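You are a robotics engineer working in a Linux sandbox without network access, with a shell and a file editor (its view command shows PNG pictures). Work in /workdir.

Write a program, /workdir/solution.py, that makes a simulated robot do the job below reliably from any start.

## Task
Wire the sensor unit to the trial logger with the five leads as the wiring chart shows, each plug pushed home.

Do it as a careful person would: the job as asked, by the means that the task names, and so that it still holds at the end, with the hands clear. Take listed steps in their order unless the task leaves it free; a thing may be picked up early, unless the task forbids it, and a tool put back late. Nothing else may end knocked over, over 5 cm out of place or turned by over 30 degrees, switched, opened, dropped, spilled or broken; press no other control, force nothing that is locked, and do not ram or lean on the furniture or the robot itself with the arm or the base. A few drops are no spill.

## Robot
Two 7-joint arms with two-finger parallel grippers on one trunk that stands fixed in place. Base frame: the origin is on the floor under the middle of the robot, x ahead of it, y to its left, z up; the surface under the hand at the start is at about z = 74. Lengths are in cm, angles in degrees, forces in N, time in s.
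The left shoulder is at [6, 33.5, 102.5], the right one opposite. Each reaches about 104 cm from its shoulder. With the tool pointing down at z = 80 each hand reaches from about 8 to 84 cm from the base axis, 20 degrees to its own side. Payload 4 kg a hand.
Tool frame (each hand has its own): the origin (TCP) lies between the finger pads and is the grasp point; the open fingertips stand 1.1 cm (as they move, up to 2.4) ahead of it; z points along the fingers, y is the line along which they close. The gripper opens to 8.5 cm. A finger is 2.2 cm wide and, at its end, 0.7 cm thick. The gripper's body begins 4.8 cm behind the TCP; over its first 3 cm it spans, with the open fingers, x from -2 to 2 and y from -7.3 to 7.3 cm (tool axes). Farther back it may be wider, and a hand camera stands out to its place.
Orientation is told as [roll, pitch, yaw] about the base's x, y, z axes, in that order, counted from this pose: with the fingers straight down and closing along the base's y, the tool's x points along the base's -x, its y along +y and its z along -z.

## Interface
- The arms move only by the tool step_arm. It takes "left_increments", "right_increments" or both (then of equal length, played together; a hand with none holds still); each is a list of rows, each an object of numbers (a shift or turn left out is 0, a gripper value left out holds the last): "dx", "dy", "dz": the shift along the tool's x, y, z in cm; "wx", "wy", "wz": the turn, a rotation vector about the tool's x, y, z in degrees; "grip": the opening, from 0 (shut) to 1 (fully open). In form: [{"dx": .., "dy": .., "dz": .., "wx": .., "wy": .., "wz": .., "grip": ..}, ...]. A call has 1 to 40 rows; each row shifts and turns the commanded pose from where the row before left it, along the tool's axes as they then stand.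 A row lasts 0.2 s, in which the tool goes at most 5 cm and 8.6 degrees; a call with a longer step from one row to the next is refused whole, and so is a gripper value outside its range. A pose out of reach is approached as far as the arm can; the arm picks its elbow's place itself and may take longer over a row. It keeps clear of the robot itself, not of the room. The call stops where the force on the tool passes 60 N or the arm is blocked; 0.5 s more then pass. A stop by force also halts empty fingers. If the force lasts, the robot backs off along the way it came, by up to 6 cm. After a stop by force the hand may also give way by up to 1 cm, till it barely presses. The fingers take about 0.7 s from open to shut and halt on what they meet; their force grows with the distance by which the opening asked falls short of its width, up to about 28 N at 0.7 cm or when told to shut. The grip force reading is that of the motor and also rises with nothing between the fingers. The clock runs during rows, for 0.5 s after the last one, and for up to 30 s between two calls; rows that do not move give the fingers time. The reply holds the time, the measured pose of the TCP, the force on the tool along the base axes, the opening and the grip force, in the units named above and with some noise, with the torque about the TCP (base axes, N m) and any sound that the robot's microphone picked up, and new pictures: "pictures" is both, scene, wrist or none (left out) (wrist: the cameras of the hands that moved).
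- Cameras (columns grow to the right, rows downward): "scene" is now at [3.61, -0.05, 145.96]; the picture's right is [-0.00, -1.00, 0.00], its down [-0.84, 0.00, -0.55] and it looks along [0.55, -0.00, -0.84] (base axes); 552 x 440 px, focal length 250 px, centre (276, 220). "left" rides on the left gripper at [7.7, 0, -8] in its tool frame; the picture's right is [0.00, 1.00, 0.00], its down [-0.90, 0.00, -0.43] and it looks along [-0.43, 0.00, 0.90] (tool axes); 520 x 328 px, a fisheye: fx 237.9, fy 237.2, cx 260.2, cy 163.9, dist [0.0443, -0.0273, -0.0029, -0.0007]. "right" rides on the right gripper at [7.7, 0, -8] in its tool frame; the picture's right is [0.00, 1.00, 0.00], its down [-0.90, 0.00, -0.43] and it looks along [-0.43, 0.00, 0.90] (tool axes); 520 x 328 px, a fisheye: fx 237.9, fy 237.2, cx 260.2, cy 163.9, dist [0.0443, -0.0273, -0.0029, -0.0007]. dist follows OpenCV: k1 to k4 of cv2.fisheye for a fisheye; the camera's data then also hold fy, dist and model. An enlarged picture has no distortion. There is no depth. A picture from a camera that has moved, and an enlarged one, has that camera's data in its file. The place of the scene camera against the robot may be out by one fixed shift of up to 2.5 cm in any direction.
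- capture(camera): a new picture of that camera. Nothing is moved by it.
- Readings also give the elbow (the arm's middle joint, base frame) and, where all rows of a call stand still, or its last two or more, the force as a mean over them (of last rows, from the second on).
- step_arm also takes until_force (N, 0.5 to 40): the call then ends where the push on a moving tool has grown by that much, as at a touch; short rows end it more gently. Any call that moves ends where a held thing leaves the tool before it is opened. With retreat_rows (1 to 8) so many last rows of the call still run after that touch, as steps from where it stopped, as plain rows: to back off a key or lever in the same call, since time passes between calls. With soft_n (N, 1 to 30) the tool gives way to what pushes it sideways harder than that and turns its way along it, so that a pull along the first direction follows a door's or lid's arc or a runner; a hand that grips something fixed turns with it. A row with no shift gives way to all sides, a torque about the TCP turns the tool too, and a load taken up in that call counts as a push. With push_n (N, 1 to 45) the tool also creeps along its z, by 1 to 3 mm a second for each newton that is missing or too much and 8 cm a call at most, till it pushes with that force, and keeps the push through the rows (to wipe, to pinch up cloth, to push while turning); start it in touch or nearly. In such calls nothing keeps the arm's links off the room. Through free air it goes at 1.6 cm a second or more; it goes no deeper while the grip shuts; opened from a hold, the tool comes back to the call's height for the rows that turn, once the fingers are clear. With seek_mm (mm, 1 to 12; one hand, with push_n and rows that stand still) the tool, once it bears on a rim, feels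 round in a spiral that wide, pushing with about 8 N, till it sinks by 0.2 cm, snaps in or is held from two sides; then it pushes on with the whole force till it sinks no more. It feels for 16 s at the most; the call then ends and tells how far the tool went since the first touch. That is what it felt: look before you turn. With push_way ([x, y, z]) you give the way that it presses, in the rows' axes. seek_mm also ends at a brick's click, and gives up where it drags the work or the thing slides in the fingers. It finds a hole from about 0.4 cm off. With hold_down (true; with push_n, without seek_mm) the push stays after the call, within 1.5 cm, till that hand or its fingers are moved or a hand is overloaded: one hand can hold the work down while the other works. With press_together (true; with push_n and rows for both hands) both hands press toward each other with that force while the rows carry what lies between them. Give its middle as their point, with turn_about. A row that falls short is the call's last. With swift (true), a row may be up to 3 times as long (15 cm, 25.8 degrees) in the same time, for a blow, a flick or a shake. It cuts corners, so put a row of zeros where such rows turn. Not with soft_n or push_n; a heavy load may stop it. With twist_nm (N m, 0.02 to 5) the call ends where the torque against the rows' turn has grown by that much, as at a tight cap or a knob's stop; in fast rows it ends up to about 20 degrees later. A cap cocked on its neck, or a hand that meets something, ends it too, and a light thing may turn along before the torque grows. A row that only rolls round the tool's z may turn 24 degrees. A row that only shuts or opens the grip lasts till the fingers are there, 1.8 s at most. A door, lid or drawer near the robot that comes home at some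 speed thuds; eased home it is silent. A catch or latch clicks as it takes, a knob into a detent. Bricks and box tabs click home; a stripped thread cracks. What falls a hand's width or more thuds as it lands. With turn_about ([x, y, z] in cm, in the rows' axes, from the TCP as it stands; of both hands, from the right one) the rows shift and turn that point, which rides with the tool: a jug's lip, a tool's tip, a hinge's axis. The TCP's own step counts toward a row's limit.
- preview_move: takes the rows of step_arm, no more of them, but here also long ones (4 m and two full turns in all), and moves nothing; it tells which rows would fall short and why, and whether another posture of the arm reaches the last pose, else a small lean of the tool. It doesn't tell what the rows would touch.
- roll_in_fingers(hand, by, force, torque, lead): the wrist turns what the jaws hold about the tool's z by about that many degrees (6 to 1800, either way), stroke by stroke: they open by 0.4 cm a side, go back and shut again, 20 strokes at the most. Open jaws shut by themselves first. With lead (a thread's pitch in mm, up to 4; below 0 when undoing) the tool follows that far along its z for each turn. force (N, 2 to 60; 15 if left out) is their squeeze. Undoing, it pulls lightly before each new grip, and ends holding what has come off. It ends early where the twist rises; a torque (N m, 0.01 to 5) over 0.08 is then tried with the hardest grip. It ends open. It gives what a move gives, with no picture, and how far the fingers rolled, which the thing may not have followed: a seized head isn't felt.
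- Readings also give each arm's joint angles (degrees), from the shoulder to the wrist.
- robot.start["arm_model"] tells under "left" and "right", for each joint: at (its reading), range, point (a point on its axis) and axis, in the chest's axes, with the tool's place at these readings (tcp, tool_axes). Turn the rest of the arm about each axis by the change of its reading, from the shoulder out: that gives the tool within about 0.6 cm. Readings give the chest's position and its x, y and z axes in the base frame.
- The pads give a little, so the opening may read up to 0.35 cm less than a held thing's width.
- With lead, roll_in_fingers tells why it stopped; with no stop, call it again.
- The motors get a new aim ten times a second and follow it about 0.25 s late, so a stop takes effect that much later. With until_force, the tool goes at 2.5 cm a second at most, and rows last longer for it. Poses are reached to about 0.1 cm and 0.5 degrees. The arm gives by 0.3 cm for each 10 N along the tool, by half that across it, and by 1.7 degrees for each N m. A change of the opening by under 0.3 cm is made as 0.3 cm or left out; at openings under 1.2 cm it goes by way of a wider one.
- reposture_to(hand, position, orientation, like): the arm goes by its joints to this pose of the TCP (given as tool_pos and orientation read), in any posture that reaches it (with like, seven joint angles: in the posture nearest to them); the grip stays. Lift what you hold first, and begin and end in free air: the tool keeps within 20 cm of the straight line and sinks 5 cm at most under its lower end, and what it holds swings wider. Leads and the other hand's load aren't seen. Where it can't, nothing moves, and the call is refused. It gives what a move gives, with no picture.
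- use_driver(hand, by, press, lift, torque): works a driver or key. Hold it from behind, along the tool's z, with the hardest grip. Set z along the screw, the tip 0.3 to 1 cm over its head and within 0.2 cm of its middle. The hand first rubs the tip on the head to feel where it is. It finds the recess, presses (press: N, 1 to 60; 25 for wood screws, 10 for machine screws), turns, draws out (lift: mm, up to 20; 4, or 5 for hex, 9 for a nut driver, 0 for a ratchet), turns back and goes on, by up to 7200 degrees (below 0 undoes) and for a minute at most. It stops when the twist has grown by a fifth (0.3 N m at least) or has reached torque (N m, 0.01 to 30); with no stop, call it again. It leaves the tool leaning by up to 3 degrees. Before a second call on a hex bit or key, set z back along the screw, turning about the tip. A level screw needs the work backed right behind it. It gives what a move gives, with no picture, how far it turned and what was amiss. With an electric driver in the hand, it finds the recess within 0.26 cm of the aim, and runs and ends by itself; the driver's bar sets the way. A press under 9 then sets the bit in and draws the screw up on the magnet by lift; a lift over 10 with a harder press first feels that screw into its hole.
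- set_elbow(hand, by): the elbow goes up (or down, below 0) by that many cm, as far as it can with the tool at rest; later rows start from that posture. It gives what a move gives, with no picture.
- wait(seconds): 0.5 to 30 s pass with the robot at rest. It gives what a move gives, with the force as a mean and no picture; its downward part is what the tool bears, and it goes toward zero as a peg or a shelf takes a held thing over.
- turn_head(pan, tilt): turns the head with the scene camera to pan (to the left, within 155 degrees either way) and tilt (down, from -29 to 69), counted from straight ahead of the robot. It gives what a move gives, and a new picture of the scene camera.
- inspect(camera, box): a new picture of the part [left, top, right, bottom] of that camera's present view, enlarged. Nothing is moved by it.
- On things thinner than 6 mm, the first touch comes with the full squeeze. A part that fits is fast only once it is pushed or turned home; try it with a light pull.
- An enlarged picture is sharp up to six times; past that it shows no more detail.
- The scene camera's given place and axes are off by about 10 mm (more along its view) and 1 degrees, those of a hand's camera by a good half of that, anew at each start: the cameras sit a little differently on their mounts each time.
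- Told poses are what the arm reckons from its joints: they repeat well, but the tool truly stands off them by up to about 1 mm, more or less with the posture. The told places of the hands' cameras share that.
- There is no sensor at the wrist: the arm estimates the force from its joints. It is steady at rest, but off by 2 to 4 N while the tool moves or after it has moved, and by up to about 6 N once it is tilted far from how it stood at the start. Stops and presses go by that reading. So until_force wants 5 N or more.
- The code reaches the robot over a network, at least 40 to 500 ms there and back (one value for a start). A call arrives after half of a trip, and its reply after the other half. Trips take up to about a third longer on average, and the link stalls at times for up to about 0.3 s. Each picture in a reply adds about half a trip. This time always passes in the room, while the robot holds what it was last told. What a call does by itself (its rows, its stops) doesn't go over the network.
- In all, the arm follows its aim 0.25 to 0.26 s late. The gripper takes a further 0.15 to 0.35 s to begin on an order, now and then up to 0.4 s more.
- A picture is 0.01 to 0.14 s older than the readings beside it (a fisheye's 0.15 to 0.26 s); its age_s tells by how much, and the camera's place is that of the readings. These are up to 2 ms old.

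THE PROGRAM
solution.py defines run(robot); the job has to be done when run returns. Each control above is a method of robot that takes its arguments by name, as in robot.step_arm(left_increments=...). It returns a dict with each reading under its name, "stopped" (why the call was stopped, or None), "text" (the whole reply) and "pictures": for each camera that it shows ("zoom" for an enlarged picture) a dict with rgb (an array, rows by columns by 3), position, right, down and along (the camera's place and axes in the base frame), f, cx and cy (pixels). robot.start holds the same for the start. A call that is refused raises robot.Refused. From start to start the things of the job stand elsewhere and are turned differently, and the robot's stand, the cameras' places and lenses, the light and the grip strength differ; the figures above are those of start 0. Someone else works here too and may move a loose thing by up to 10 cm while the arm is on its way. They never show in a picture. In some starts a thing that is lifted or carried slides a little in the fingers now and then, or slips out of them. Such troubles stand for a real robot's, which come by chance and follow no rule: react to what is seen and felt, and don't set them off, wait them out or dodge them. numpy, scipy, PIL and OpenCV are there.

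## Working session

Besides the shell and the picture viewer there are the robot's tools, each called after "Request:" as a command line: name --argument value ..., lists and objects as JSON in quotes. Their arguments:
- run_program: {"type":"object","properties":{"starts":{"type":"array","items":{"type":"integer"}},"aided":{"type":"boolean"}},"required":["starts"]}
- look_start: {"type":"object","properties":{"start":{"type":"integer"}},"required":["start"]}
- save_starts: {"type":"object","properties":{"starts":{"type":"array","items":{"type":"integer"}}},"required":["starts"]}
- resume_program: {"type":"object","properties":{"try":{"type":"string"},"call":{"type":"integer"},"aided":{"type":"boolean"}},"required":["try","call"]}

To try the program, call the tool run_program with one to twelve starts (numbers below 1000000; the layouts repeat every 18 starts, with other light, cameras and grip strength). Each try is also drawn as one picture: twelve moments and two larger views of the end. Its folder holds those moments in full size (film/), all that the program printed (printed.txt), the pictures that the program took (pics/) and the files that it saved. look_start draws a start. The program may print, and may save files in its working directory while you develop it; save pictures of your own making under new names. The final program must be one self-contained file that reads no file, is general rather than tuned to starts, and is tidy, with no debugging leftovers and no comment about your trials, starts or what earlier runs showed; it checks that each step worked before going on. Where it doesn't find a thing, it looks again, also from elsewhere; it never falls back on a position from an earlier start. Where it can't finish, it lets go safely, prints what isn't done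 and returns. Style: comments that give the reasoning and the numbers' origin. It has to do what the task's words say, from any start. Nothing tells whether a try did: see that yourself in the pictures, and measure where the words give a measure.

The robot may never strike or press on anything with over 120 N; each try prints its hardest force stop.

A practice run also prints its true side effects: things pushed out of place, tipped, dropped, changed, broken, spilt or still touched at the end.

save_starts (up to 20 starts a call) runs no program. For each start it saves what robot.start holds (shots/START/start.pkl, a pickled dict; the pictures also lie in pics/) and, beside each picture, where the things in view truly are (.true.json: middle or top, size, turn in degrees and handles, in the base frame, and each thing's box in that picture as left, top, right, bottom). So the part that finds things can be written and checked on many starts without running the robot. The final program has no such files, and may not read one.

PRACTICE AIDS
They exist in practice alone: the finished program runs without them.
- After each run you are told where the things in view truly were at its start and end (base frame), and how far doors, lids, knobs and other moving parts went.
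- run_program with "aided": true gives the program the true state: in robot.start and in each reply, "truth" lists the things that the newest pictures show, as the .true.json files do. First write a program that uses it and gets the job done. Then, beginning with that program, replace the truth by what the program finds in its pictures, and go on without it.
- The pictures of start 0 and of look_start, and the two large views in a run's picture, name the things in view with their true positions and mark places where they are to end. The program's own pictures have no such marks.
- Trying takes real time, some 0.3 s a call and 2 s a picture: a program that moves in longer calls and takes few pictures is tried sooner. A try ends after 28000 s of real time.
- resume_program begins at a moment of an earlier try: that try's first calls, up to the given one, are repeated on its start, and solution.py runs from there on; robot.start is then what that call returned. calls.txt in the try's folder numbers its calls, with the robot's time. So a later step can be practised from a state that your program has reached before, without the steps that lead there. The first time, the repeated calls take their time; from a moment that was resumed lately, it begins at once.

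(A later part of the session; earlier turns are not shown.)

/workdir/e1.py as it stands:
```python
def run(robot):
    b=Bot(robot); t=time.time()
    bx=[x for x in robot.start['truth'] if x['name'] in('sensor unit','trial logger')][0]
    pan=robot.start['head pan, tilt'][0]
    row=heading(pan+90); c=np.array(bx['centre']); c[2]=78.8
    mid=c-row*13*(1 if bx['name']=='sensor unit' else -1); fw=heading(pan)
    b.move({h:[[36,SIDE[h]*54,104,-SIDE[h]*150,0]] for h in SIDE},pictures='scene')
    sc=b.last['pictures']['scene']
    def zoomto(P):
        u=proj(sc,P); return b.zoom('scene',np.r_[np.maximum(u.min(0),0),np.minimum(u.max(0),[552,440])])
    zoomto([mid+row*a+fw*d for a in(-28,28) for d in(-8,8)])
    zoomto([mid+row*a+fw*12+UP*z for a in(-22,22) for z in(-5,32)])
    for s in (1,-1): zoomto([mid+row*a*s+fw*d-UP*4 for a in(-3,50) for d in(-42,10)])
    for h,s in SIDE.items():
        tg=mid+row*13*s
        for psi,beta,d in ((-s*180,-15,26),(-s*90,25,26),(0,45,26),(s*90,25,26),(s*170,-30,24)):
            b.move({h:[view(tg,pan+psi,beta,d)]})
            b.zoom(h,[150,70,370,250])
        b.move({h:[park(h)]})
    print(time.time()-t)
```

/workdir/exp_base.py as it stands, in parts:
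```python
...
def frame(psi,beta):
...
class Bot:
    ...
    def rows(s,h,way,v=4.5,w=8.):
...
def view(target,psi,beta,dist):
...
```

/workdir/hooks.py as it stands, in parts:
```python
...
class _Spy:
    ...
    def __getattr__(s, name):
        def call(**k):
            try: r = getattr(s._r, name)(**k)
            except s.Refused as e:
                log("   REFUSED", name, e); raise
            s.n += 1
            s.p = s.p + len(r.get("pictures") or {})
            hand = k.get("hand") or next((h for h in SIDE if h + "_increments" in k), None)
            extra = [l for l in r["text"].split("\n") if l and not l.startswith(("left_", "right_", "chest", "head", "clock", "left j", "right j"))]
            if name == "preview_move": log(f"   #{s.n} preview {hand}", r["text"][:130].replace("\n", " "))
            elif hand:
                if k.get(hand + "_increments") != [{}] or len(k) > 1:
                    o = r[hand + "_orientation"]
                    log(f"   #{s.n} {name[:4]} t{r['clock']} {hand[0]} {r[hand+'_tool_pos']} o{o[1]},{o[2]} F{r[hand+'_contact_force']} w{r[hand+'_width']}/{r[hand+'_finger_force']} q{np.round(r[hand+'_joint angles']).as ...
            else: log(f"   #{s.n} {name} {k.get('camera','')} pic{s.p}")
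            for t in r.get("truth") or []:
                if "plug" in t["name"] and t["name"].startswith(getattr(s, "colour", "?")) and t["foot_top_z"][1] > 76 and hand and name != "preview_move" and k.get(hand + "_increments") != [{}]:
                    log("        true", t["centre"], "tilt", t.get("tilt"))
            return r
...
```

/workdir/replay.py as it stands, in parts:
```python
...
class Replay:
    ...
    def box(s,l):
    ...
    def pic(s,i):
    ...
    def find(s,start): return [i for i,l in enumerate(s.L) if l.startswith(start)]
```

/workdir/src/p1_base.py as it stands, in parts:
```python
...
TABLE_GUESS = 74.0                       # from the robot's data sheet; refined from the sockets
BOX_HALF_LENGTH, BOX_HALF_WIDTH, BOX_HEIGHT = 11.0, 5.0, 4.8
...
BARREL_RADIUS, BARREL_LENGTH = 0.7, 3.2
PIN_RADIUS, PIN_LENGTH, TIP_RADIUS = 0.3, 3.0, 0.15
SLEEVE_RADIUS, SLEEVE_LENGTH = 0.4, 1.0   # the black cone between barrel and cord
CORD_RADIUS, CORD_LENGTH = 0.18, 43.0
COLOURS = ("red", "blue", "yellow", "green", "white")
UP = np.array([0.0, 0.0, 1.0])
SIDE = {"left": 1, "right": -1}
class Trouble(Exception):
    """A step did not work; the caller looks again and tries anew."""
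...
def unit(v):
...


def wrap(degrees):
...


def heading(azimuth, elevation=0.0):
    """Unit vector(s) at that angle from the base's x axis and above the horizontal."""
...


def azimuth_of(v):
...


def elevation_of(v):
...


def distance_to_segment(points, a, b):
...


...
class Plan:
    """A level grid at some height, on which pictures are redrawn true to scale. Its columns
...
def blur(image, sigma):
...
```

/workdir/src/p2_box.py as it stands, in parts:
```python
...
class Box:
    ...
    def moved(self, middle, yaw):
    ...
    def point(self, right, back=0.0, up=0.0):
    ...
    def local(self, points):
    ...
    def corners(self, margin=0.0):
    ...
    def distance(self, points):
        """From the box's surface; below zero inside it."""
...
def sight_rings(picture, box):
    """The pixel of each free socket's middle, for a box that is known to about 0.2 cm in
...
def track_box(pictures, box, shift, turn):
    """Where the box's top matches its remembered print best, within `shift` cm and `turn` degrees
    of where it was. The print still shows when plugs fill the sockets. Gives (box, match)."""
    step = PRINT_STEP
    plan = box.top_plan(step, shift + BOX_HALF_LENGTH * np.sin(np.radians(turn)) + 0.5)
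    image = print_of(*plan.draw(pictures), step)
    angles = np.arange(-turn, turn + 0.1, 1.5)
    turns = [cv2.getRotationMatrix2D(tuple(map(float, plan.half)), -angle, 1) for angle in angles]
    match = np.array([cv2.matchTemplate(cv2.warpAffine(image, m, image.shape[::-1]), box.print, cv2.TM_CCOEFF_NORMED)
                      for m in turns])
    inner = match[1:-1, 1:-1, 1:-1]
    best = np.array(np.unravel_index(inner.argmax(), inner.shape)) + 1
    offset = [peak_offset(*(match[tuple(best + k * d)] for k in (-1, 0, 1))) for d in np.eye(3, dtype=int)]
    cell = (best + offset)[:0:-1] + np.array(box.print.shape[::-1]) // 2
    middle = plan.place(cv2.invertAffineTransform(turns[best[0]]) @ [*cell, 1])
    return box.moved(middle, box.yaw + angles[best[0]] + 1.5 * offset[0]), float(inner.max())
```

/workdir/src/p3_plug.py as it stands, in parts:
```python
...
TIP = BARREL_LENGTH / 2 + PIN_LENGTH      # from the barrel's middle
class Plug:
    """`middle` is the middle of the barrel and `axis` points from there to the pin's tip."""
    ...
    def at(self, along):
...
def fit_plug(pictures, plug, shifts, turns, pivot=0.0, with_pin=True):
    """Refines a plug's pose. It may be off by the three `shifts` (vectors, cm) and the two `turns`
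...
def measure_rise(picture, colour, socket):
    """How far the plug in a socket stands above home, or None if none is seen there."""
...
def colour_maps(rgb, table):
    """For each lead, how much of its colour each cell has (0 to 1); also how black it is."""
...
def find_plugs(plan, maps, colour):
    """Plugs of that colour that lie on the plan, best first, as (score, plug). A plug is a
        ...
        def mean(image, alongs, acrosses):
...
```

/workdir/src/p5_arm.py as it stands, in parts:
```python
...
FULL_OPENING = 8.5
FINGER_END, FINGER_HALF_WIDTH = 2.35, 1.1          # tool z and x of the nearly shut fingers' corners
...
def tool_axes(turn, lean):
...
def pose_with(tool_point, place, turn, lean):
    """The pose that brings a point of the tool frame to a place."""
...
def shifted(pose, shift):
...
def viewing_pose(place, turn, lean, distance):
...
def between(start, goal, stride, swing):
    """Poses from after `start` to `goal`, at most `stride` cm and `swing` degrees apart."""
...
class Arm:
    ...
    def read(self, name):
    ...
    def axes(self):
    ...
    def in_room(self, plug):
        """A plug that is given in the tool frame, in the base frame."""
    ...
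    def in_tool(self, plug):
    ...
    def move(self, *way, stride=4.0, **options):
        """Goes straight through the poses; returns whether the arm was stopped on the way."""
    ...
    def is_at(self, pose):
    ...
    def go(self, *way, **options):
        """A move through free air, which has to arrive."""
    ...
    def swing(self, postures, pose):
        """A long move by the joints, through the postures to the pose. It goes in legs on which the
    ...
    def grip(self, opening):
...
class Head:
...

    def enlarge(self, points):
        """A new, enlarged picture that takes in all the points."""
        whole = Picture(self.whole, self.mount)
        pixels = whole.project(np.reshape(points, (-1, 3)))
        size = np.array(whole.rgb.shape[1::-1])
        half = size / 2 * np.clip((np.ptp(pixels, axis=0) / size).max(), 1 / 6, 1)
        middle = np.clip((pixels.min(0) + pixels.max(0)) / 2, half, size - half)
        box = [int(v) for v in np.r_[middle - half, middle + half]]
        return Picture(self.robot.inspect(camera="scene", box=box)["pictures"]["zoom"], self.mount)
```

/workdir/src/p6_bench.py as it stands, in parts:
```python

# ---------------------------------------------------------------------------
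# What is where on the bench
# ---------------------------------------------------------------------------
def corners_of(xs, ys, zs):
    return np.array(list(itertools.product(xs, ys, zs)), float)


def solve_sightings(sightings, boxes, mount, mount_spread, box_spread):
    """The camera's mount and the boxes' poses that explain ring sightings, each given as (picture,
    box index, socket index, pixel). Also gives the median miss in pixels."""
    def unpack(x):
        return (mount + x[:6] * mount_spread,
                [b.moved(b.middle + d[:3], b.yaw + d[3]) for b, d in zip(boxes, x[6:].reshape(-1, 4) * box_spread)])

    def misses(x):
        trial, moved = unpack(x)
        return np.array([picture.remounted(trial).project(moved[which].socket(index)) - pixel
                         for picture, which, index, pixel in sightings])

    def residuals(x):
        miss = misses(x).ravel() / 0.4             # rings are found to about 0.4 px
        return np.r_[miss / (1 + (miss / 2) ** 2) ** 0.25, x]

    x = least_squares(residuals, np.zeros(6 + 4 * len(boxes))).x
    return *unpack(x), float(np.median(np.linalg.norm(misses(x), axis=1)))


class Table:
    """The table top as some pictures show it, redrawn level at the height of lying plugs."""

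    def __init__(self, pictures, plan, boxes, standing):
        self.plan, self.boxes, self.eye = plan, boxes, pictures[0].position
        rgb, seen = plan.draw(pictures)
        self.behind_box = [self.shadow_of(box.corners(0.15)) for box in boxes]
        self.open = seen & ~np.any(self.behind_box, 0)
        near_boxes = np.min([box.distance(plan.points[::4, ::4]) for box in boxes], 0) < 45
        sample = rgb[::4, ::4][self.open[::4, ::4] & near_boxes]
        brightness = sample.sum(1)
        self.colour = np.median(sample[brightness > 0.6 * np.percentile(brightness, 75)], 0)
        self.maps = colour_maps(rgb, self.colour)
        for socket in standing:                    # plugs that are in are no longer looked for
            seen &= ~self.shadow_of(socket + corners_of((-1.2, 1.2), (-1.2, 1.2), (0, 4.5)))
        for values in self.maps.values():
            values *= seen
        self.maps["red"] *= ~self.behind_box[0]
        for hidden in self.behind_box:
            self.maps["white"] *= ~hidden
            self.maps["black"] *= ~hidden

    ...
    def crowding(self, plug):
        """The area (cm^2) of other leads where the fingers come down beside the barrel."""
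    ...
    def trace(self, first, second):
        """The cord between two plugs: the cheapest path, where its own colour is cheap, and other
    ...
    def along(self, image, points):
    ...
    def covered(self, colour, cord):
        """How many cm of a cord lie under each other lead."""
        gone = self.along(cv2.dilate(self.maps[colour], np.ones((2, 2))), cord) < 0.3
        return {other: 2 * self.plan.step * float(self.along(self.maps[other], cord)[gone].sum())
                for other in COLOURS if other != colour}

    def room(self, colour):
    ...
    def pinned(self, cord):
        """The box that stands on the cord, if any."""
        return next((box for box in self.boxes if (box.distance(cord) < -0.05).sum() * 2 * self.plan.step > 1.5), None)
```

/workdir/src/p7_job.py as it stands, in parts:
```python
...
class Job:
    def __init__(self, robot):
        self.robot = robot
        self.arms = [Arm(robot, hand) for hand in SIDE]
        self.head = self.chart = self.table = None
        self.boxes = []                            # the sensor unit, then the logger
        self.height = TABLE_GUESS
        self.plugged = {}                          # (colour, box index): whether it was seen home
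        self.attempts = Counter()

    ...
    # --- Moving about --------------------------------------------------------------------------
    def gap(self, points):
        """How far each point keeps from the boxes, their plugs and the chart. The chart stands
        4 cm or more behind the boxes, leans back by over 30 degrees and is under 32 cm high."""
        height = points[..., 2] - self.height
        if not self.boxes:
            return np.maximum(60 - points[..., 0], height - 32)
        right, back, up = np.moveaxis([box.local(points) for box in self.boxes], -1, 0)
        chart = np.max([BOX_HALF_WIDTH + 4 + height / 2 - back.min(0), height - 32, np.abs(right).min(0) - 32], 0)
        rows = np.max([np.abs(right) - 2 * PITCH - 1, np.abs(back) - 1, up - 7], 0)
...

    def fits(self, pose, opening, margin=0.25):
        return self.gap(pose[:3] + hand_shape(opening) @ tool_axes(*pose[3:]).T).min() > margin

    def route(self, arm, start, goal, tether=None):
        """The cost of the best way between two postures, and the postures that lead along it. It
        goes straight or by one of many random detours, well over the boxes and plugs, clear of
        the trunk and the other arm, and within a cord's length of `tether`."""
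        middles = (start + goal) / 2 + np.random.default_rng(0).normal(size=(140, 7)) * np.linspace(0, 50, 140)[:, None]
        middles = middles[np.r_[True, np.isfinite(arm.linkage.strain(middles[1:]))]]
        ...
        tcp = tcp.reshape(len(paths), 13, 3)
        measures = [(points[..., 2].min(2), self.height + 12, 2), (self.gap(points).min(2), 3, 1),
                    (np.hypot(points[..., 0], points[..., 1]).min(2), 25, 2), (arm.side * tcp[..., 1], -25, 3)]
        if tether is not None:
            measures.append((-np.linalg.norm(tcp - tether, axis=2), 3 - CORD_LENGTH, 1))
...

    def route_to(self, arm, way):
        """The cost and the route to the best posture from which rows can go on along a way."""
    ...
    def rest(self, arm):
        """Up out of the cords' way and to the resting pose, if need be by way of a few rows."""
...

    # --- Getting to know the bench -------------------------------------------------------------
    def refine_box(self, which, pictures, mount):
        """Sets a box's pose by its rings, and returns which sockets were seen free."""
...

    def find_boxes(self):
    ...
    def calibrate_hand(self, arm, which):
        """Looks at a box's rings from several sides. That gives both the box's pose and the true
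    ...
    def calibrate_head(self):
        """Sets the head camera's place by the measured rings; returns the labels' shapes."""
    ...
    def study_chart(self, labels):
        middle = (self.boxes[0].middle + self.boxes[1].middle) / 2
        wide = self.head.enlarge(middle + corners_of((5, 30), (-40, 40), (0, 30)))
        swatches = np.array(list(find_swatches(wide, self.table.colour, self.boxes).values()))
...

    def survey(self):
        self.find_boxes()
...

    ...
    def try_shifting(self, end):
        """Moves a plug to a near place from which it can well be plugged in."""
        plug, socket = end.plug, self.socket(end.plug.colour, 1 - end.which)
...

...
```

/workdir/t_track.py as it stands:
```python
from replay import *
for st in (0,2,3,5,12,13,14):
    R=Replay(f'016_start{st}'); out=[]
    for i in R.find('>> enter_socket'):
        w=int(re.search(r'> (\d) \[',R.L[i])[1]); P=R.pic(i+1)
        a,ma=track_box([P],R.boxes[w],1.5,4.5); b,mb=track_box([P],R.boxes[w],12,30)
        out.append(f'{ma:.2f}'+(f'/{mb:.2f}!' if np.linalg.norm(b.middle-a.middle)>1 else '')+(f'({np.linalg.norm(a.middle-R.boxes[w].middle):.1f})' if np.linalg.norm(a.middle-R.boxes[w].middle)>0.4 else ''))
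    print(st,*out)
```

```bash
cd /workdir && rm -rf src_old2 && cp -r src src_old2 && python3 - <<'E'
import re
def sub(f,a,b):
    s=open(f).read(); assert s.count(a)==1,(f,a,s.count(a)); open(f,'w').write(s.replace(a,b))
sub('src/p2_box.py','''    match = np.array([cv2.matchTemplate(cv2.warpAffine(image, m, image.shape[::-1]), box.print, cv2.TM_CCOEFF_NORMED)
                      for m in turns])
''','''    # A fine chequer is laid over the picture, or a blank patch would match anything.
    chequer = np.float32(np.indices(image.shape).sum(0) % 2 - 0.5) * 0.4 * box.print.std()
    match = np.array([cv2.matchTemplate(cv2.warpAffine(image, m, image.shape[::-1]) + chequer, box.print,
                                        cv2.TM_CCOEFF_NORMED) for m in turns])
''')
open('src/p2_box.py','a').write('''

def follow_box(pictures, box):
    """Finds the box again. Someone may have moved it by 10 cm, but as plugs and cords hide more
    and more of its print, another place has to match clearly better than the old one."""
    near, match = track_box(pictures, box, 1.5, 4.5)
    far, far_match = track_box(pictures, box, 13, 36)
    return track_box(pictures, far, 1, 4.5) if far_match > match + 0.1 else (near, match)
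''')
sub('src/p6_bench.py','''        self.maps = colour_maps(rgb, self.colour)
''','''        # Shadows are soft, so the table's brightness round about tells how much light a cell gets.
        light = rgb.sum(2) / self.colour.sum()
        bare = np.float32(self.open & (np.abs(light - 0.87) < 0.37))
        shade = (blur(light * bare, 1.5 / plan.step) + 0.02) / (blur(bare, 1.5 / plan.step) + 0.02)
        self.maps = colour_maps(rgb, self.colour * shade[..., None])
''')
sub('src/p6_bench.py','''        """How many cm of a cord lie under each other lead."""
        gone = self.along(cv2.dilate(self.maps[colour], np.ones((2, 2))), cord) < 0.3
        return {other: 2 * self.plan.step * float(self.along(self.maps[other], cord)[gone].sum())
                for other in COLOURS if other != colour}
''','''        """How many cm of a cord lie under each other lead."""
        gone = self.along(cv2.dilate(self.maps[colour], np.ones((2, 2))), cord) < 0.3
        return {other: 2 * self.plan.step * float(self.along(self.maps[other], cord)[gone].sum())
                for other in COLOURS if other != colour}
''')
sub('src/p6_bench.py','''        """The box that stands on the cord, if any."""
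        return next((box for box in self.boxes if (box.distance(cord) < -0.05).sum() * 2 * self.plan.step > 1.5), None)
''','''        """The index of the box that stands over the cord, if any. One that only lies along a wall
        or just under it does not count: the feet stand farther in."""
        return next((k for k, box in enumerate(self.boxes) if box.distance(cord + 1.7 * UP).min() < -0.8), None)
''')
E
cat > t_tab.py <<'E'
from replay import *
import sys
ims=[]
for st in map(int,sys.argv[1:]):
    R=Replay(f'016_start{st}'); L=R.L; out=[]
    for i in R.find('>> take'):
        plug=R.plug(L[i],1); j=next((k for k in range(i,i+22) if 'capture' in L[k]),None)
        if j is None or (st in(1,6,8,15) and i>800): continue
        T=Table([R.pic(j)],Plan(plug.middle,0,(9,9),0.08),R.boxes,[])
        s=[sc for sc,p in find_plugs(T.plan,T.maps,plug.colour) if np.linalg.norm(p.middle-plug.middle)<2.5 and p.axis@plug.axis>0.9]
        s=s[0] if s else 0
        if s<0.8 or plug.colour=='white': out.append(f'{plug.colour[0]}{s:.2f}')
    i=R.find('>> look')[0]; far=max(b.middle[0] for b in R.boxes)+14
    T=Table([R.pic(i+k) for k in(1,2,3)],Plan([(far+16)/2,0,74.7],-90,(62,(far-16)/2),0.125),R.boxes,[])
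    print(st,*out,'|',end=' ')
    for c in COLOURS:
        f=find_plugs(T.plan,T.maps,c); print(c[0],*[f'{s:.2f}' for s,_ in f[:3]],end=' ')
        if len(f)>1 and f[1][0]>0.68:
            cord=T.trace(f[0][1],f[1][1]); print(*[f'under-{k}:{v:.2f}' for k,v in T.covered(c,cord).items() if v>0.02],'PIN' if T.pinned(cord) is not None else '',end='; ')
    print()
E
(python3 t_tab.py 0 1 2 3 5 6 > /tmp/h1 &  python3 t_tab.py 7 8 12 13 14 15 > /tmp/h2; wait); cat /tmp/h1 /tmp/h2; python3 t_track.py | head -3
```

```text
0 w0.87 w0.91 w0.94 w0.93 | r 0.94 0.93 0.56 under-white:1.77 ; b 0.93 0.91 0.42 under-green:0.41 ; y 0.96 0.95 0.60 under-white:0.89 ; g 0.98 0.94 0.61 ; w 0.92 0.88 0.50 ; 
1 w0.99 w0.96 | r 0.97 0.96 0.55 ; b 0.95 0.92 0.32 under-green:0.25 ; y 0.97 0.55 0.31 g 0.95 0.92 0.57 ; w 0.95 0.94 0.53 ; 
2 w0.97 w0.91 | r 0.96 0.95 0.23 ; b 0.95 0.94 0.56 ; y 0.97 0.96 0.23 ; g 0.95 0.94 0.55 ; w 0.96 0.96 0.55 ; 
3 w0.86 w0.95 w0.92 | r 0.95 0.93 0.28 ; b 0.93 0.91 0.54 ; y g 0.98 0.93 0.55 ; w 0.95 0.91 0.51 ; 
5 w0.93 w0.80 w0.94 | r 0.97 0.97 0.53 ; b 0.95 0.94 0.23 ; y 0.67 0.23 0.22 g 0.92 0.90 0.54 ; w 0.94 0.86 0.55 ; 
6 w0.96 w0.97 | r 0.95 0.94 0.57 under-white:0.95 ; b 0.92 0.92 0.36 ; y 0.99 0.96 0.41 ; g 0.93 0.92 0.40 PIN; w 0.96 0.94 0.45 ; 
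7 w0.99 w0.92 | r 0.96 0.94 0.51 ; b 0.94 0.93 0.56 ; y g 0.95 0.92 0.54 ; w 0.95 0.94 0.55 ; 
8 | r 0.96 0.95 0.57 ; b 0.93 0.90 0.28 PIN; y 0.97 0.97 0.24 ; g 0.96 0.95 0.60 ; w 0.92 0.90 0.58 under-red:1.18 ; 
12 w0.87 | r 0.95 0.94 0.56 ; b 0.96 0.95 0.54 ; y 0.99 0.97 0.33 ; g 0.94 0.94 0.53 ; w 0.95 0.37 0.35 
13 w0.91 w0.94 w0.95 | r 0.95 0.95 0.59 ; b 0.92 0.88 0.55 ; y 0.97 0.97 0.58 ; g 0.95 0.94 0.26 under-blue:1.70 ; w 0.96 0.93 0.53 ; 
14 w0.96 w0.91 w0.96 | r 0.97 0.93 0.24 ; b 0.96 0.88 0.57 ; y 0.99 0.98 0.59 ; g 0.96 0.92 0.59 ; w 0.93 0.91 0.53 ; 
15 w0.87 | r 0.96 0.96 0.57 ; b 0.95 0.93 0.59 PIN; y 0.97 0.95 0.58 under-blue:0.06 under-white:0.65 ; g 0.97 0.91 0.56 ; w 0.91 0.90 0.42 ; 
0 0.85 0.84 0.83 0.81 0.71 0.74 0.65 0.70 0.60 0.51
2 0.83 0.82 0.74 0.75 0.60 0.72 0.59 0.66 0.62 0.57
3 0.79 0.85 0.75 0.80 0.68 0.62 0.63 0.65
```

```bash
cd /workdir && python3 - <<'E'
s=open('src/p7_job.py').read()
def cut(a,b): 
    i=s.index(a); return s[i:s.index(b,i)]
moving=cut('    def fits(self','    # --- Getting to know the bench')
knowing=cut('    # --- Getting to know the bench','    def survey(self):')
gap=cut('    def gap(self','    def fits(self')
moving=moving.replace('''It
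        goes straight or by one of many random detours, well over the boxes and plugs, clear of
        the trunk and the other arm, and within a cord's length of `tether`."""''','''It
        goes straight or by one of many random detours, well over the table, clear of the boxes,
        the cords over them, the trunk and the other hand, and within a cord's length of `tether`."""''')
moving=moving.replace('''        measures = [(points[..., 2].min(2), self.height + 12, 2), (self.gap(points).min(2), 3, 1),
                    (np.hypot(points[..., 0], points[..., 1]).min(2), 25, 2), (arm.side * tcp[..., 1], -25, 3)]
''','''        other = self.arms[arm is self.arms[0]]
        measures = [(points[..., 2].min(2), self.height + 12, 2), (self.gap(points).min(2), 3, 1),
                    (np.hypot(points[..., 0], points[..., 1]).min(2), 25, 2), (arm.side * tcp[..., 1], -25, 3),
                    (distance_to_segment(points, other.pose[:3], other.pose[:3] - 35 * other.axes[:, 2]).min(2), 14, 1)]
        if self.plugged:                           # the cords arch up to 20 cm over the sockets
            ends = self.boxes[0].socket(0), self.boxes[1].socket(4)
            beside = distance_to_segment(points[..., :2], ends[0][:2], ends[1][:2]) - 6
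            measures.append((np.maximum(beside, points[..., 2] - ends[0][2] - 20).min(2), 0, 1.5))
''')
head='''

# ---------------------------------------------------------------------------
# Grips
# ---------------------------------------------------------------------------
# For plugging in, a lying plug is taken with the hand leaning along it. Turned upright, it then
# hangs clear of the gripper's body, is pushed largely along the fingers and is in full view of
# the hand's camera. Other leans than the first serve where the wrist or the elbow is at its end.
LEANS = {50.0: 0, 60.0: 8, 40.0: 15}               # degrees: cost
GRIP_DEPTH = 0.55         # of the fingers' lower corner under the plug's axis: 0.15 cm over the table
GRIP_MARGIN = 1.0         # of the fingers from the barrel's front, as it slips about 0.5 cm when pushed
PIVOT = -0.8              # from the barrel's middle to where the pads touch it in that hold
RELEASE_OPENING = 2.2     # clears both the barrel and the plugs in the next sockets
CLOSE_UP = [160, 104, 360, 304]                    # the part of a hand picture round the held plug
# Turn (to the arm's own side), lean and distance of the views from which a box is measured.
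VIEWS = (90, 35, 25), (40, 30, 19), (110, 50, 19), (150, -5, 22), (185, -25, 18), (70, 15, 26), (120, 10, 19), (20, 10, 24)
HANDY = 160               # plans that cost more strain the joints, so the plug is rather laid anew
LEAD_LENGTH = CORD_LENGTH + 2 * SLEEVE_LENGTH + BARREL_LENGTH      # between the barrels' middles
SLACK_REACH = 33.0        # from a socket, over the table: what is left of a cord that arches down from it
SET_BACK = 4.0            # enough for a box's foot to pass a cord, and within the 5 cm that it may move


def leaning_hold(colour, lean):
    """The plug in the tool frame, as it is meant to be held for plugging in."""
    axis = heading(0, lean)
    ahead = GRIP_MARGIN + 2 * FINGER_HALF_WIDTH * axis[0] - BARREL_LENGTH / 2
    return Plug(colour, [-FINGER_HALF_WIDTH, 0, FINGER_END] + GRIP_DEPTH * np.cross([0, 1, 0], axis) + ahead * axis, axis)


def shifting_holds(colour):
    """For shifting a plug it is held from straight above, with the fingertips over any cords: by
    the barrel's sides or, where a wall leaves no room for that, by its ends above pin and sleeve."""
    return ([Plug(colour, [0, 0, FINGER_END - 0.3], [sense, 0, 0]) for sense in (1, -1)],
            [Plug(colour, [-0.6, 0, FINGER_END + 0.3], [0, sense, 0]) for sense in (1, -1)])


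def width_of(held):
    return BARREL_LENGTH if abs(held.axis[1]) > 0.7 else 2 * BARREL_RADIUS


def opening_for(held):
    """Before the grip: a little room on both sides, and least where the fingers stand by a wall."""
    return width_of(held) + (0.8 if abs(held.axis[0]) == 1 else 1.4)


def tilted(held, degrees):
    """The hold after the plug has turned between the pads, its tip toward the camera's side."""
    axis = Rotation.from_euler("y", degrees, degrees=True).apply(held.axis)
    return Plug(held.colour, held.at(PIVOT) - PIVOT * axis, axis)


def pose_holding(held, plug):
    """The pose in which the held plug lies level where `plug` does."""
    return pose_with(held.middle, plug.middle, azimuth_of(plug.axis) + azimuth_of(held.axis), elevation_of(held.axis))


def upright_pose(held, tip, turn):
    """The pose in which the held plug points straight down with its tip at that place."""
    return pose_with(held.at(TIP), tip, turn, np.degrees(np.arctan2(held.axis[2], held.axis[0])) - 90)


def corner_pose(place, turn, lean):
    """The pose that brings the fingertips' corner on the camera's side to that place."""
    return pose_with([FINGER_HALF_WIDTH, 0, FINGER_END], place, turn, lean)


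def drawn_back(pose, distance):
    return shifted(pose, -distance * tool_axes(*pose[3:])[:, 2])


def way_down(grasp):
    """From high over a plug, by a pose from which the camera sees it ahead of the fingers."""
    return [shifted(grasp, 13 * UP), shifted(grasp, 7 * UP - 0.06 * grasp[4] * heading(grasp[3])), grasp]


def way_across(grasp, drop):
    """Over other plugs to a new place. The hand turns late, when it is clear of any wall."""
    drop = np.r_[drop[:3], grasp[3] + wrap(drop[3] - grasp[3]), drop[4]]
    return [shifted(pose, 2 * UP) for pose in (grasp, np.r_[(grasp + drop)[:3] / 2, grasp[3:]], drop)]


def way_in(held, socket, turn, back, lean):
    """From in front of a socket to just over it, and on to where the plug is home."""
    front = upright_pose(held, socket + back * heading(turn) + 6 * UP, turn) + [0, 0, lean / 10, 0, lean]
    return [front, upright_pose(held, socket + 0.8 * UP, turn), upright_pose(held, socket - 4 * UP, turn)]


def first(entry):
    return entry[0]


def level_distance(a, b):
    return float(np.linalg.norm((a - b)[:2]))


def travel_cost(start, goal):
    change = np.abs(goal - start)
    return 0.1 * change.max(-1) + 0.03 * change.sum(-1)


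# The routes lead to the plug and on to the socket; the settings are those of way_in.
Plugging = namedtuple("Plugging", "cost arm held fetch carry settings")
# `plugs` are the loose ones that are seen, by the index of the box that each is meant for;
# `under` is the index of a box that stands over the cord.
Lead = namedtuple("Lead", "lateness colour plugs under")


# ---------------------------------------------------------------------------
# The bench and the robot's ways about it
# ---------------------------------------------------------------------------
class Bench:
    def __init__(self, robot):
        self.robot = robot
        self.arms = [Arm(robot, hand) for hand in SIDE]
        self.head = self.chart = self.table = None
        self.boxes = []                            # the sensor unit, then the logger
        self.height = TABLE_GUESS
        self.plugged = {}                          # (colour, box index): whether it is known to be home
        self.glimpsed = []                         # plugs that only a hand's camera has shown
        self.unpinned = set()                      # colours whose cords were seen clear of the boxes

    def socket(self, colour, which):
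        return self.boxes[which].socket(self.chart[colour][which])

    @property
    def middle(self):
        return (self.boxes[0].middle + self.boxes[1].middle) / 2

    # --- Moving about --------------------------------------------------------------------------
'''
knowing=knowing.replace("        middle = (self.boxes[0].middle + self.boxes[1].middle) / 2\n        wide = self.head.enlarge(middle +","        wide = self.head.enlarge(self.middle +")
tail='''    def survey(self, pan, tilt):
        self.head, self.boxes = Head(self.robot, pan, tilt), []
        self.find_boxes()
        for which, arm in enumerate(self.arms):
            arm.grip(FULL_OPENING)
            self.calibrate_hand(arm, which)
            self.rest(arm)
        # A box may stand on a cord, so one height alone does not tell the table's.
        self.height = float(np.median([box.middle[2] - BOX_HEIGHT for box in self.boxes] + [TABLE_GUESS]))
        labels = self.calibrate_head()
        self.look()
        self.study_chart(labels)

    def table_from(self, pictures, plan):
        return Table(pictures, plan, self.boxes, [self.socket(*end) for end in self.plugged])

    def table_plan(self):
        """From 14 cm behind the sockets to past the table's edge, some 40 cm before them."""
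        return Plan([self.middle[0] - 15, self.middle[1], self.height + BARREL_RADIUS], -90, (56, 29), 0.125)

    def look(self):
        """With both arms at rest: the boxes and the table anew, as anything may have been moved."""
        self.glimpsed = []
        plan = self.table_plan()
        pictures = [self.head.enlarge(plan.middle + corners_of((-27, 29), (y - 18, y + 18), [0])) for y in (0, 34, -34)]
        for which, box in enumerate(self.boxes):
            seen, match = follow_box(pictures, box)
            if match > 0.35 and (level_distance(seen.middle, box.middle) > 0.6 or abs(seen.yaw - box.yaw) > 3):
                self.boxes[which] = seen
                self.unpinned.clear()
        self.table = self.table_from(pictures, plan)

    def look_closer(self):
        """The hands look down from beside the boxes, which shows what these hide from the head."""
        for arm, box in zip(self.arms, self.boxes):
            poses = [viewing_pose(box.point(-14 * arm.side, -6), arm.side * turn, lean, 42)
                     for turn, lean in ((90, 20), (130, 10), (50, 25))]
            _, route, pose = min(((*self.route_to(arm, [pose, pose]), pose) for pose in poses), key=first)
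            if route:
                arm.grip(FULL_OPENING)
                arm.swing(route, pose)
                table = self.table_from([arm.picture()], self.table_plan())
                self.glimpsed += [plug for colour in COLOURS for plug in table.plugs(colour)]
                self.rest(arm)

    def loose_plugs(self, colour):
        plugs = self.table.plugs(colour)
        for plug in self.glimpsed:
            if plug.colour == colour and all(level_distance(plug.middle, other.middle) > 4 for other in plugs):
                plugs.append(plug)
        return plugs

    def sight_box(self, arm, which):
        """Sets a box's pose from the hand before it, and returns the picture."""
        picture = arm.picture()
        seen, match = follow_box([picture], self.boxes[which])
        if match < 0.35:                           # a top full of plugs still matches by 0.5
            raise Trouble("the box is not where it was")
        self.boxes[which] = seen
        self.refine_box(which, [picture], arm.mount)
        return picture
'''
open('src/p7_bench.py','w').write(head+gap+moving+knowing+tail)
import os; os.remove('src/p7_job.py'); os.rename('src/p6_bench.py','src/p6_table.py')
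f='src/p5_arm.py'; t=open(f).read()
a=t.index('    def __init__(self, robot):\n        self.robot, self.mount = robot'); b=t.index('    def enlarge')
t=t[:a]+'''    def __init__(self, robot, pan, tilt):
        self.robot, self.mount = robot, np.zeros(6)
        self.whole = robot.turn_head(pan=pan, tilt=tilt)["pictures"]["scene"]

'''+t[b:]
open(f,'w').write(t)
E
cat > src/p8_hands.py <<'E'


# ---------------------------------------------------------------------------
# What the hands do
# ---------------------------------------------------------------------------
class Hands(Bench):
    # --- Taking a plug -------------------------------------------------------------------------
    def sight_plug(self, arm, plug):
        """The plug's exact pose, from the hand over it."""
        picture = arm.picture()
        table = self.table_from([picture], Plan(plug.middle, 0, (9, 9), 0.08))
        near = [found for found in table.plugs(plug.colour, 0.6)
                if level_distance(found.middle, plug.middle) < 2.5 and found.axis @ plug.axis > 0.9]
        if not near:
            raise Trouble(f"the {plug.colour} plug is no longer there")
        across = np.cross(UP, near[0].axis)
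        plug, seen = fit_plug([picture], near[0], [0.25 * near[0].axis, 0.2 * across, 0.04 * UP], [4 * UP, across])
        if seen < 0.5:
            raise Trouble(f"the {plug.colour} plug does not lie flat")
        return Plug(plug.colour, plug.middle, plug.axis * [1, 1, 0])

    def take(self, arm, route, held, plug):
        """Closes the fingers on a plug, and returns the pose in which they did."""
        high, over, _ = way_down(pose_holding(held, plug))
        arm.swing(route, high)
        arm.go(over, opening=5.5)
        grasp = pose_holding(held, self.sight_plug(arm, plug))
        arm.grip(opening_for(held))
        arm.go(shifted(grasp, 5 * UP))
        arm.move(grasp, stride=1.0, until_force=12)
        if arm.pose[2] > grasp[2] + 0.45:
            raise Trouble("the fingers came down on something")
        arm.grip(0)
        self.check_grip(arm, held)
        return grasp

    @staticmethod
    def check_grip(arm, held):
        """A cord that is caught along with the barrel shows, too: it adds 0.36 cm."""
        if abs(arm.read("width") - width_of(held)) > 0.22:
            raise Trouble(f"the {held.colour} plug is not in the fingers")

    def measure_hold(self, arm, held, picture, doubt):
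        """The held plug in the tool frame. The pads let it turn and slide only in their own plane.
        The camera lies in that plane, where a turn hardly shows but for the tip: so a turn counts
        only if it fits clearly better than none and is larger than `doubt` degrees."""
        self.check_grip(arm, held)
        plug, pad = arm.in_room(held), arm.axes[:, 1]
        up = np.cross(pad, plug.axis)
        (slid, seen_slid), (turned, seen_turned) = (
            fit_plug([picture], plug, [along * plug.axis, lift * up, 0.15 * pad], [tilt * pad, 1.5 * up], PIVOT)
            for along, lift, tilt in ((0.35, 0.01, 1.0), (0.6, 0.15, 10.0)))
        if max(seen_slid, seen_turned) < 0.6:
            raise Trouble(f"the {held.colour} plug sits askew in the fingers")
        has_turned = seen_turned > seen_slid + 0.06 and (abs(turned.axis @ up) > np.radians(doubt) or seen_slid < 0.7)
        return arm.in_tool(turned if has_turned else slid)

    @staticmethod
    def lay_down(arm, route, grasp):
        arm.swing(route, way_down(grasp)[0])
        arm.move(shifted(grasp, 0.3 * UP), stride=1.0, until_force=12)

    # --- Plugging in ---------------------------------------------------------------------------
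    def ways_in(self, arm, held, which):
        """Postures in front of the plug's socket, as (cost, posture, settings for way_in). The hand
        comes square to the row, between its neighbours; it may turn further where none are in."""
        index = self.chart[held.colour][which]
        hemmed = any(abs(self.chart[colour][k] - index) == 1 for colour, k in self.plugged if k == which)
        found = []
        for skew, (back, lean) in itertools.product((0, -10, 10) if hemmed else (0, -20, 20), ((9, 0), (7, 20))):
            settings = self.boxes[which].yaw - 90 + skew, back, lean
            postures, cost = arm.linkage.postures(way_in(held, self.socket(held.colour, which), *settings))
            found += [(c + abs(skew) * (0.5 + hemmed) + lean / 5, posture, settings) for c, posture in zip(cost, postures)]
        return found

    def plan_plugging(self, plug, which, tether, ways, leans=tuple(LEANS)):
        """The best way to bring a plug to its socket, or None. `ways` keeps the ways in between calls."""
        pairs = []
        for arm, lean in itertools.product(self.arms, leans):
            held = leaning_hold(plug.colour, lean)
            grasp = pose_holding(held, plug)
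            if self.fits(grasp, opening_for(held)):
                for pick, pick_cost in zip(*arm.linkage.postures(way_down(grasp))):
                    if (arm, lean) not in ways:
                        ways[arm, lean] = self.ways_in(arm, held, which)
                    for put_cost, put, settings in ways[arm, lean]:
                        strain = LEANS[lean] + pick_cost + put_cost
                        pairs.append((strain + travel_cost(arm.posture, pick) + 2 * travel_cost(pick, put),
                                      strain, arm, held, pick, put, settings))
        plans = []
        for _, strain, arm, held, pick, put, settings in sorted(pairs, key=first)[:12]:
            (fetch_cost, fetch), (carry_cost, carry) = self.route(arm, arm.posture, pick), self.route(arm, pick, put, tether)
            if fetch and carry:
                plans.append(Plugging(strain + fetch_cost + 2 * carry_cost, arm, held, fetch, carry, settings))
                if len(plans) == 3:
                    break
        return min(plans, key=first, default=None)

    def enter_socket(self, arm, held, which, turn):
        """From in front of the socket until the pin stands in it. Returns its depth."""
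        self.check_grip(arm, held)
        picture = self.sight_box(arm, which)
        for tilts in ((0, 5, -5), (0, 5, 10, -5, -10)):
            arm.go(upright_pose(held, self.socket(held.colour, which) + 0.9 * UP, turn))
            close = arm.picture(CLOSE_UP)
            # Here the pin mirrors the box, and the ring's rim can pass for its tip. A miss is
            # therefore felt out: 5 degrees move the tip by 0.5 cm, about the width of the hole.
            held = self.measure_hold(arm, held, close, doubt=10)
            self.refine_box(which, [picture, close], arm.mount)
            socket = self.socket(held.colour, which)
            for guess in (tilted(held, tilt) for tilt in tilts):
                arm.go(upright_pose(guess, socket + 0.6 * UP, turn))
                # The pin goes in freely for 1 cm and then meets the socket's spring.
                arm.move(upright_pose(guess, socket - 1.7 * UP, turn), stride=0.3, until_force=8)
                depth = socket[2] - arm.in_room(guess).at(TIP)[2]
                if depth > 0.7:
                    return depth
                arm.move(shifted(arm.pose, 1.2 * UP))
                self.check_grip(arm, held)
        raise Trouble(f"the {held.colour} plug did not find its socket")

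    @staticmethod
    def push(arm, distance, turn):
        """Straight down past the spring, which takes about 30 N, and lets go. At that force the
        arm gives by 2 cm and the fingers would run forward by 0.5 cm. Returns whether the plug
        was heard to snap home."""
        arm.move(shifted(arm.pose, -(distance + 2.0) * UP + 0.5 * heading(turn)), stride=1.5)
        snapped = "snap" in arm.reply["text"]
        for _ in range(3):
            force = arm.read("contact_force")[2]
            if force > 8:
                arm.move(shifted(arm.pose, (force - 4) / 13 * (UP - 0.2 * heading(turn))))
        arm.grip(RELEASE_OPENING)
        arm.move(drawn_back(arm.pose, 5), stride=1.5)
        return snapped

    @staticmethod
    def rake(arm, socket, turn, start, end):
        """Draws the fingertips over the box on both sides of a plug, from `start` to `end` cm in
        front of it. That pulls out a cord which is pinched under the barrel."""
        begin, finish = (corner_pose(socket + ahead * heading(turn), turn, arm.pose[4]) for ahead in (start, end))
        arm.go(shifted(begin, 4 * UP), stride=1.5)
        arm.move(begin, stride=0.5, until_force=8)
        arm.move(finish, stride=0.5, until_force=14)
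        arm.move(shifted(arm.pose, 4 * UP), stride=1.0)

    def see_home(self, arm, colour, which, turn, snapped):
        """With the hand just drawn back from a plug: measures it, and presses it again until it is
        home. For that the fingers shut round the sleeve and bear on the barrel's shoulder, where
        they cannot slip. A plug that stands proud by a cord's thickness has one under it."""
        socket, rakes = self.socket(colour, which), itertools.cycle(((-0.5, 2.2), (1.2, -1.5)))
        for presses_left in range(5, -1, -1):
            picture = arm.picture(CLOSE_UP)
            if self.chart[colour][which] in dict(sight_rings(picture, self.boxes[which])):
                del self.plugged[colour, which]
                raise Trouble(f"the {colour} plug is not in its socket")
            rise = measure_rise(picture, colour, socket)           # good to 0.1 cm
            self.plugged[colour, which] = snapped if rise is None else rise < (0.25 if snapped else 0.12)
            if self.plugged[colour, which] or not presses_left:
                return
            if rise is not None and rise < 0.7:
                self.rake(arm, socket, turn, *next(rakes))
            rise = 1.0 if rise is None else rise
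            arm.go(corner_pose(socket + (BARREL_LENGTH + rise + 0.3) * UP, turn, arm.pose[4]), stride=1.5)
            arm.grip(0.5)
            snapped = self.push(arm, rise + 1.3, turn)

    def leave_socket(self, arm, held, which, settings):
        arm.move(shifted(arm.pose, 2 * UP), way_in(held, self.socket(held.colour, which), *settings)[0])

    def plug_in(self, plug, which, plan):
        _, arm, held, fetch, carry, settings = plan
        grasp = self.take(arm, fetch, held, plug)
        way_back = []
        try:
            arm.go(shifted(grasp, 4 * UP), stride=2.0)
            held = self.measure_hold(arm, held, arm.picture(CLOSE_UP), doubt=0)
            arm.go(way_down(grasp)[0])
            way_back = carry[:-1] + fetch[-1:]
            arm.swing(carry, way_in(held, self.socket(plug.colour, which), *settings)[0])
            depth = self.enter_socket(arm, held, which, settings[0])
        except Trouble:
            if way_back and self.gap(arm.pose[:3]) < 3:
                self.leave_socket(arm, held, which, settings)
            if arm.read("width") > 0.2:
                self.lay_down(arm, way_back, grasp)
            raise
        self.plugged[plug.colour, which] = False
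        try:
            self.see_home(arm, plug.colour, which, settings[0], self.push(arm, PIN_LENGTH - depth, settings[0]))
        finally:
            self.leave_socket(arm, held, which, settings)

    def reach_socket(self, colour, which):
        """Brings an empty hand before a socket; returns the arm, a hold and the settings for way_in."""
        plans = []
        for arm, lean in itertools.product(self.arms, LEANS):
            held = leaning_hold(colour, lean)
            for cost, posture, settings in sorted(self.ways_in(arm, held, which), key=first)[:3]:
                travel, route = self.route(arm, arm.posture, posture)
                plans.append((cost + LEANS[lean] + travel, arm, held, route, settings))
        _, arm, held, route, settings = min(plans, key=first, default=[None] * 5)
        if not route:
            raise Trouble(f"no arm reaches the {colour} plug's socket")
        arm.grip(RELEASE_OPENING)
        arm.swing(route, way_in(held, self.socket(colour, which), *settings)[0])
        self.sight_box(arm, which)
        return arm, held, settings

    def revisit(self, colour, which):
        arm, held, settings = self.reach_socket(colour, which)
        try:
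            arm.go(drawn_back(upright_pose(held, self.socket(colour, which) - PIN_LENGTH * UP, settings[0]), 5))
            self.see_home(arm, colour, which, settings[0], False)
        finally:
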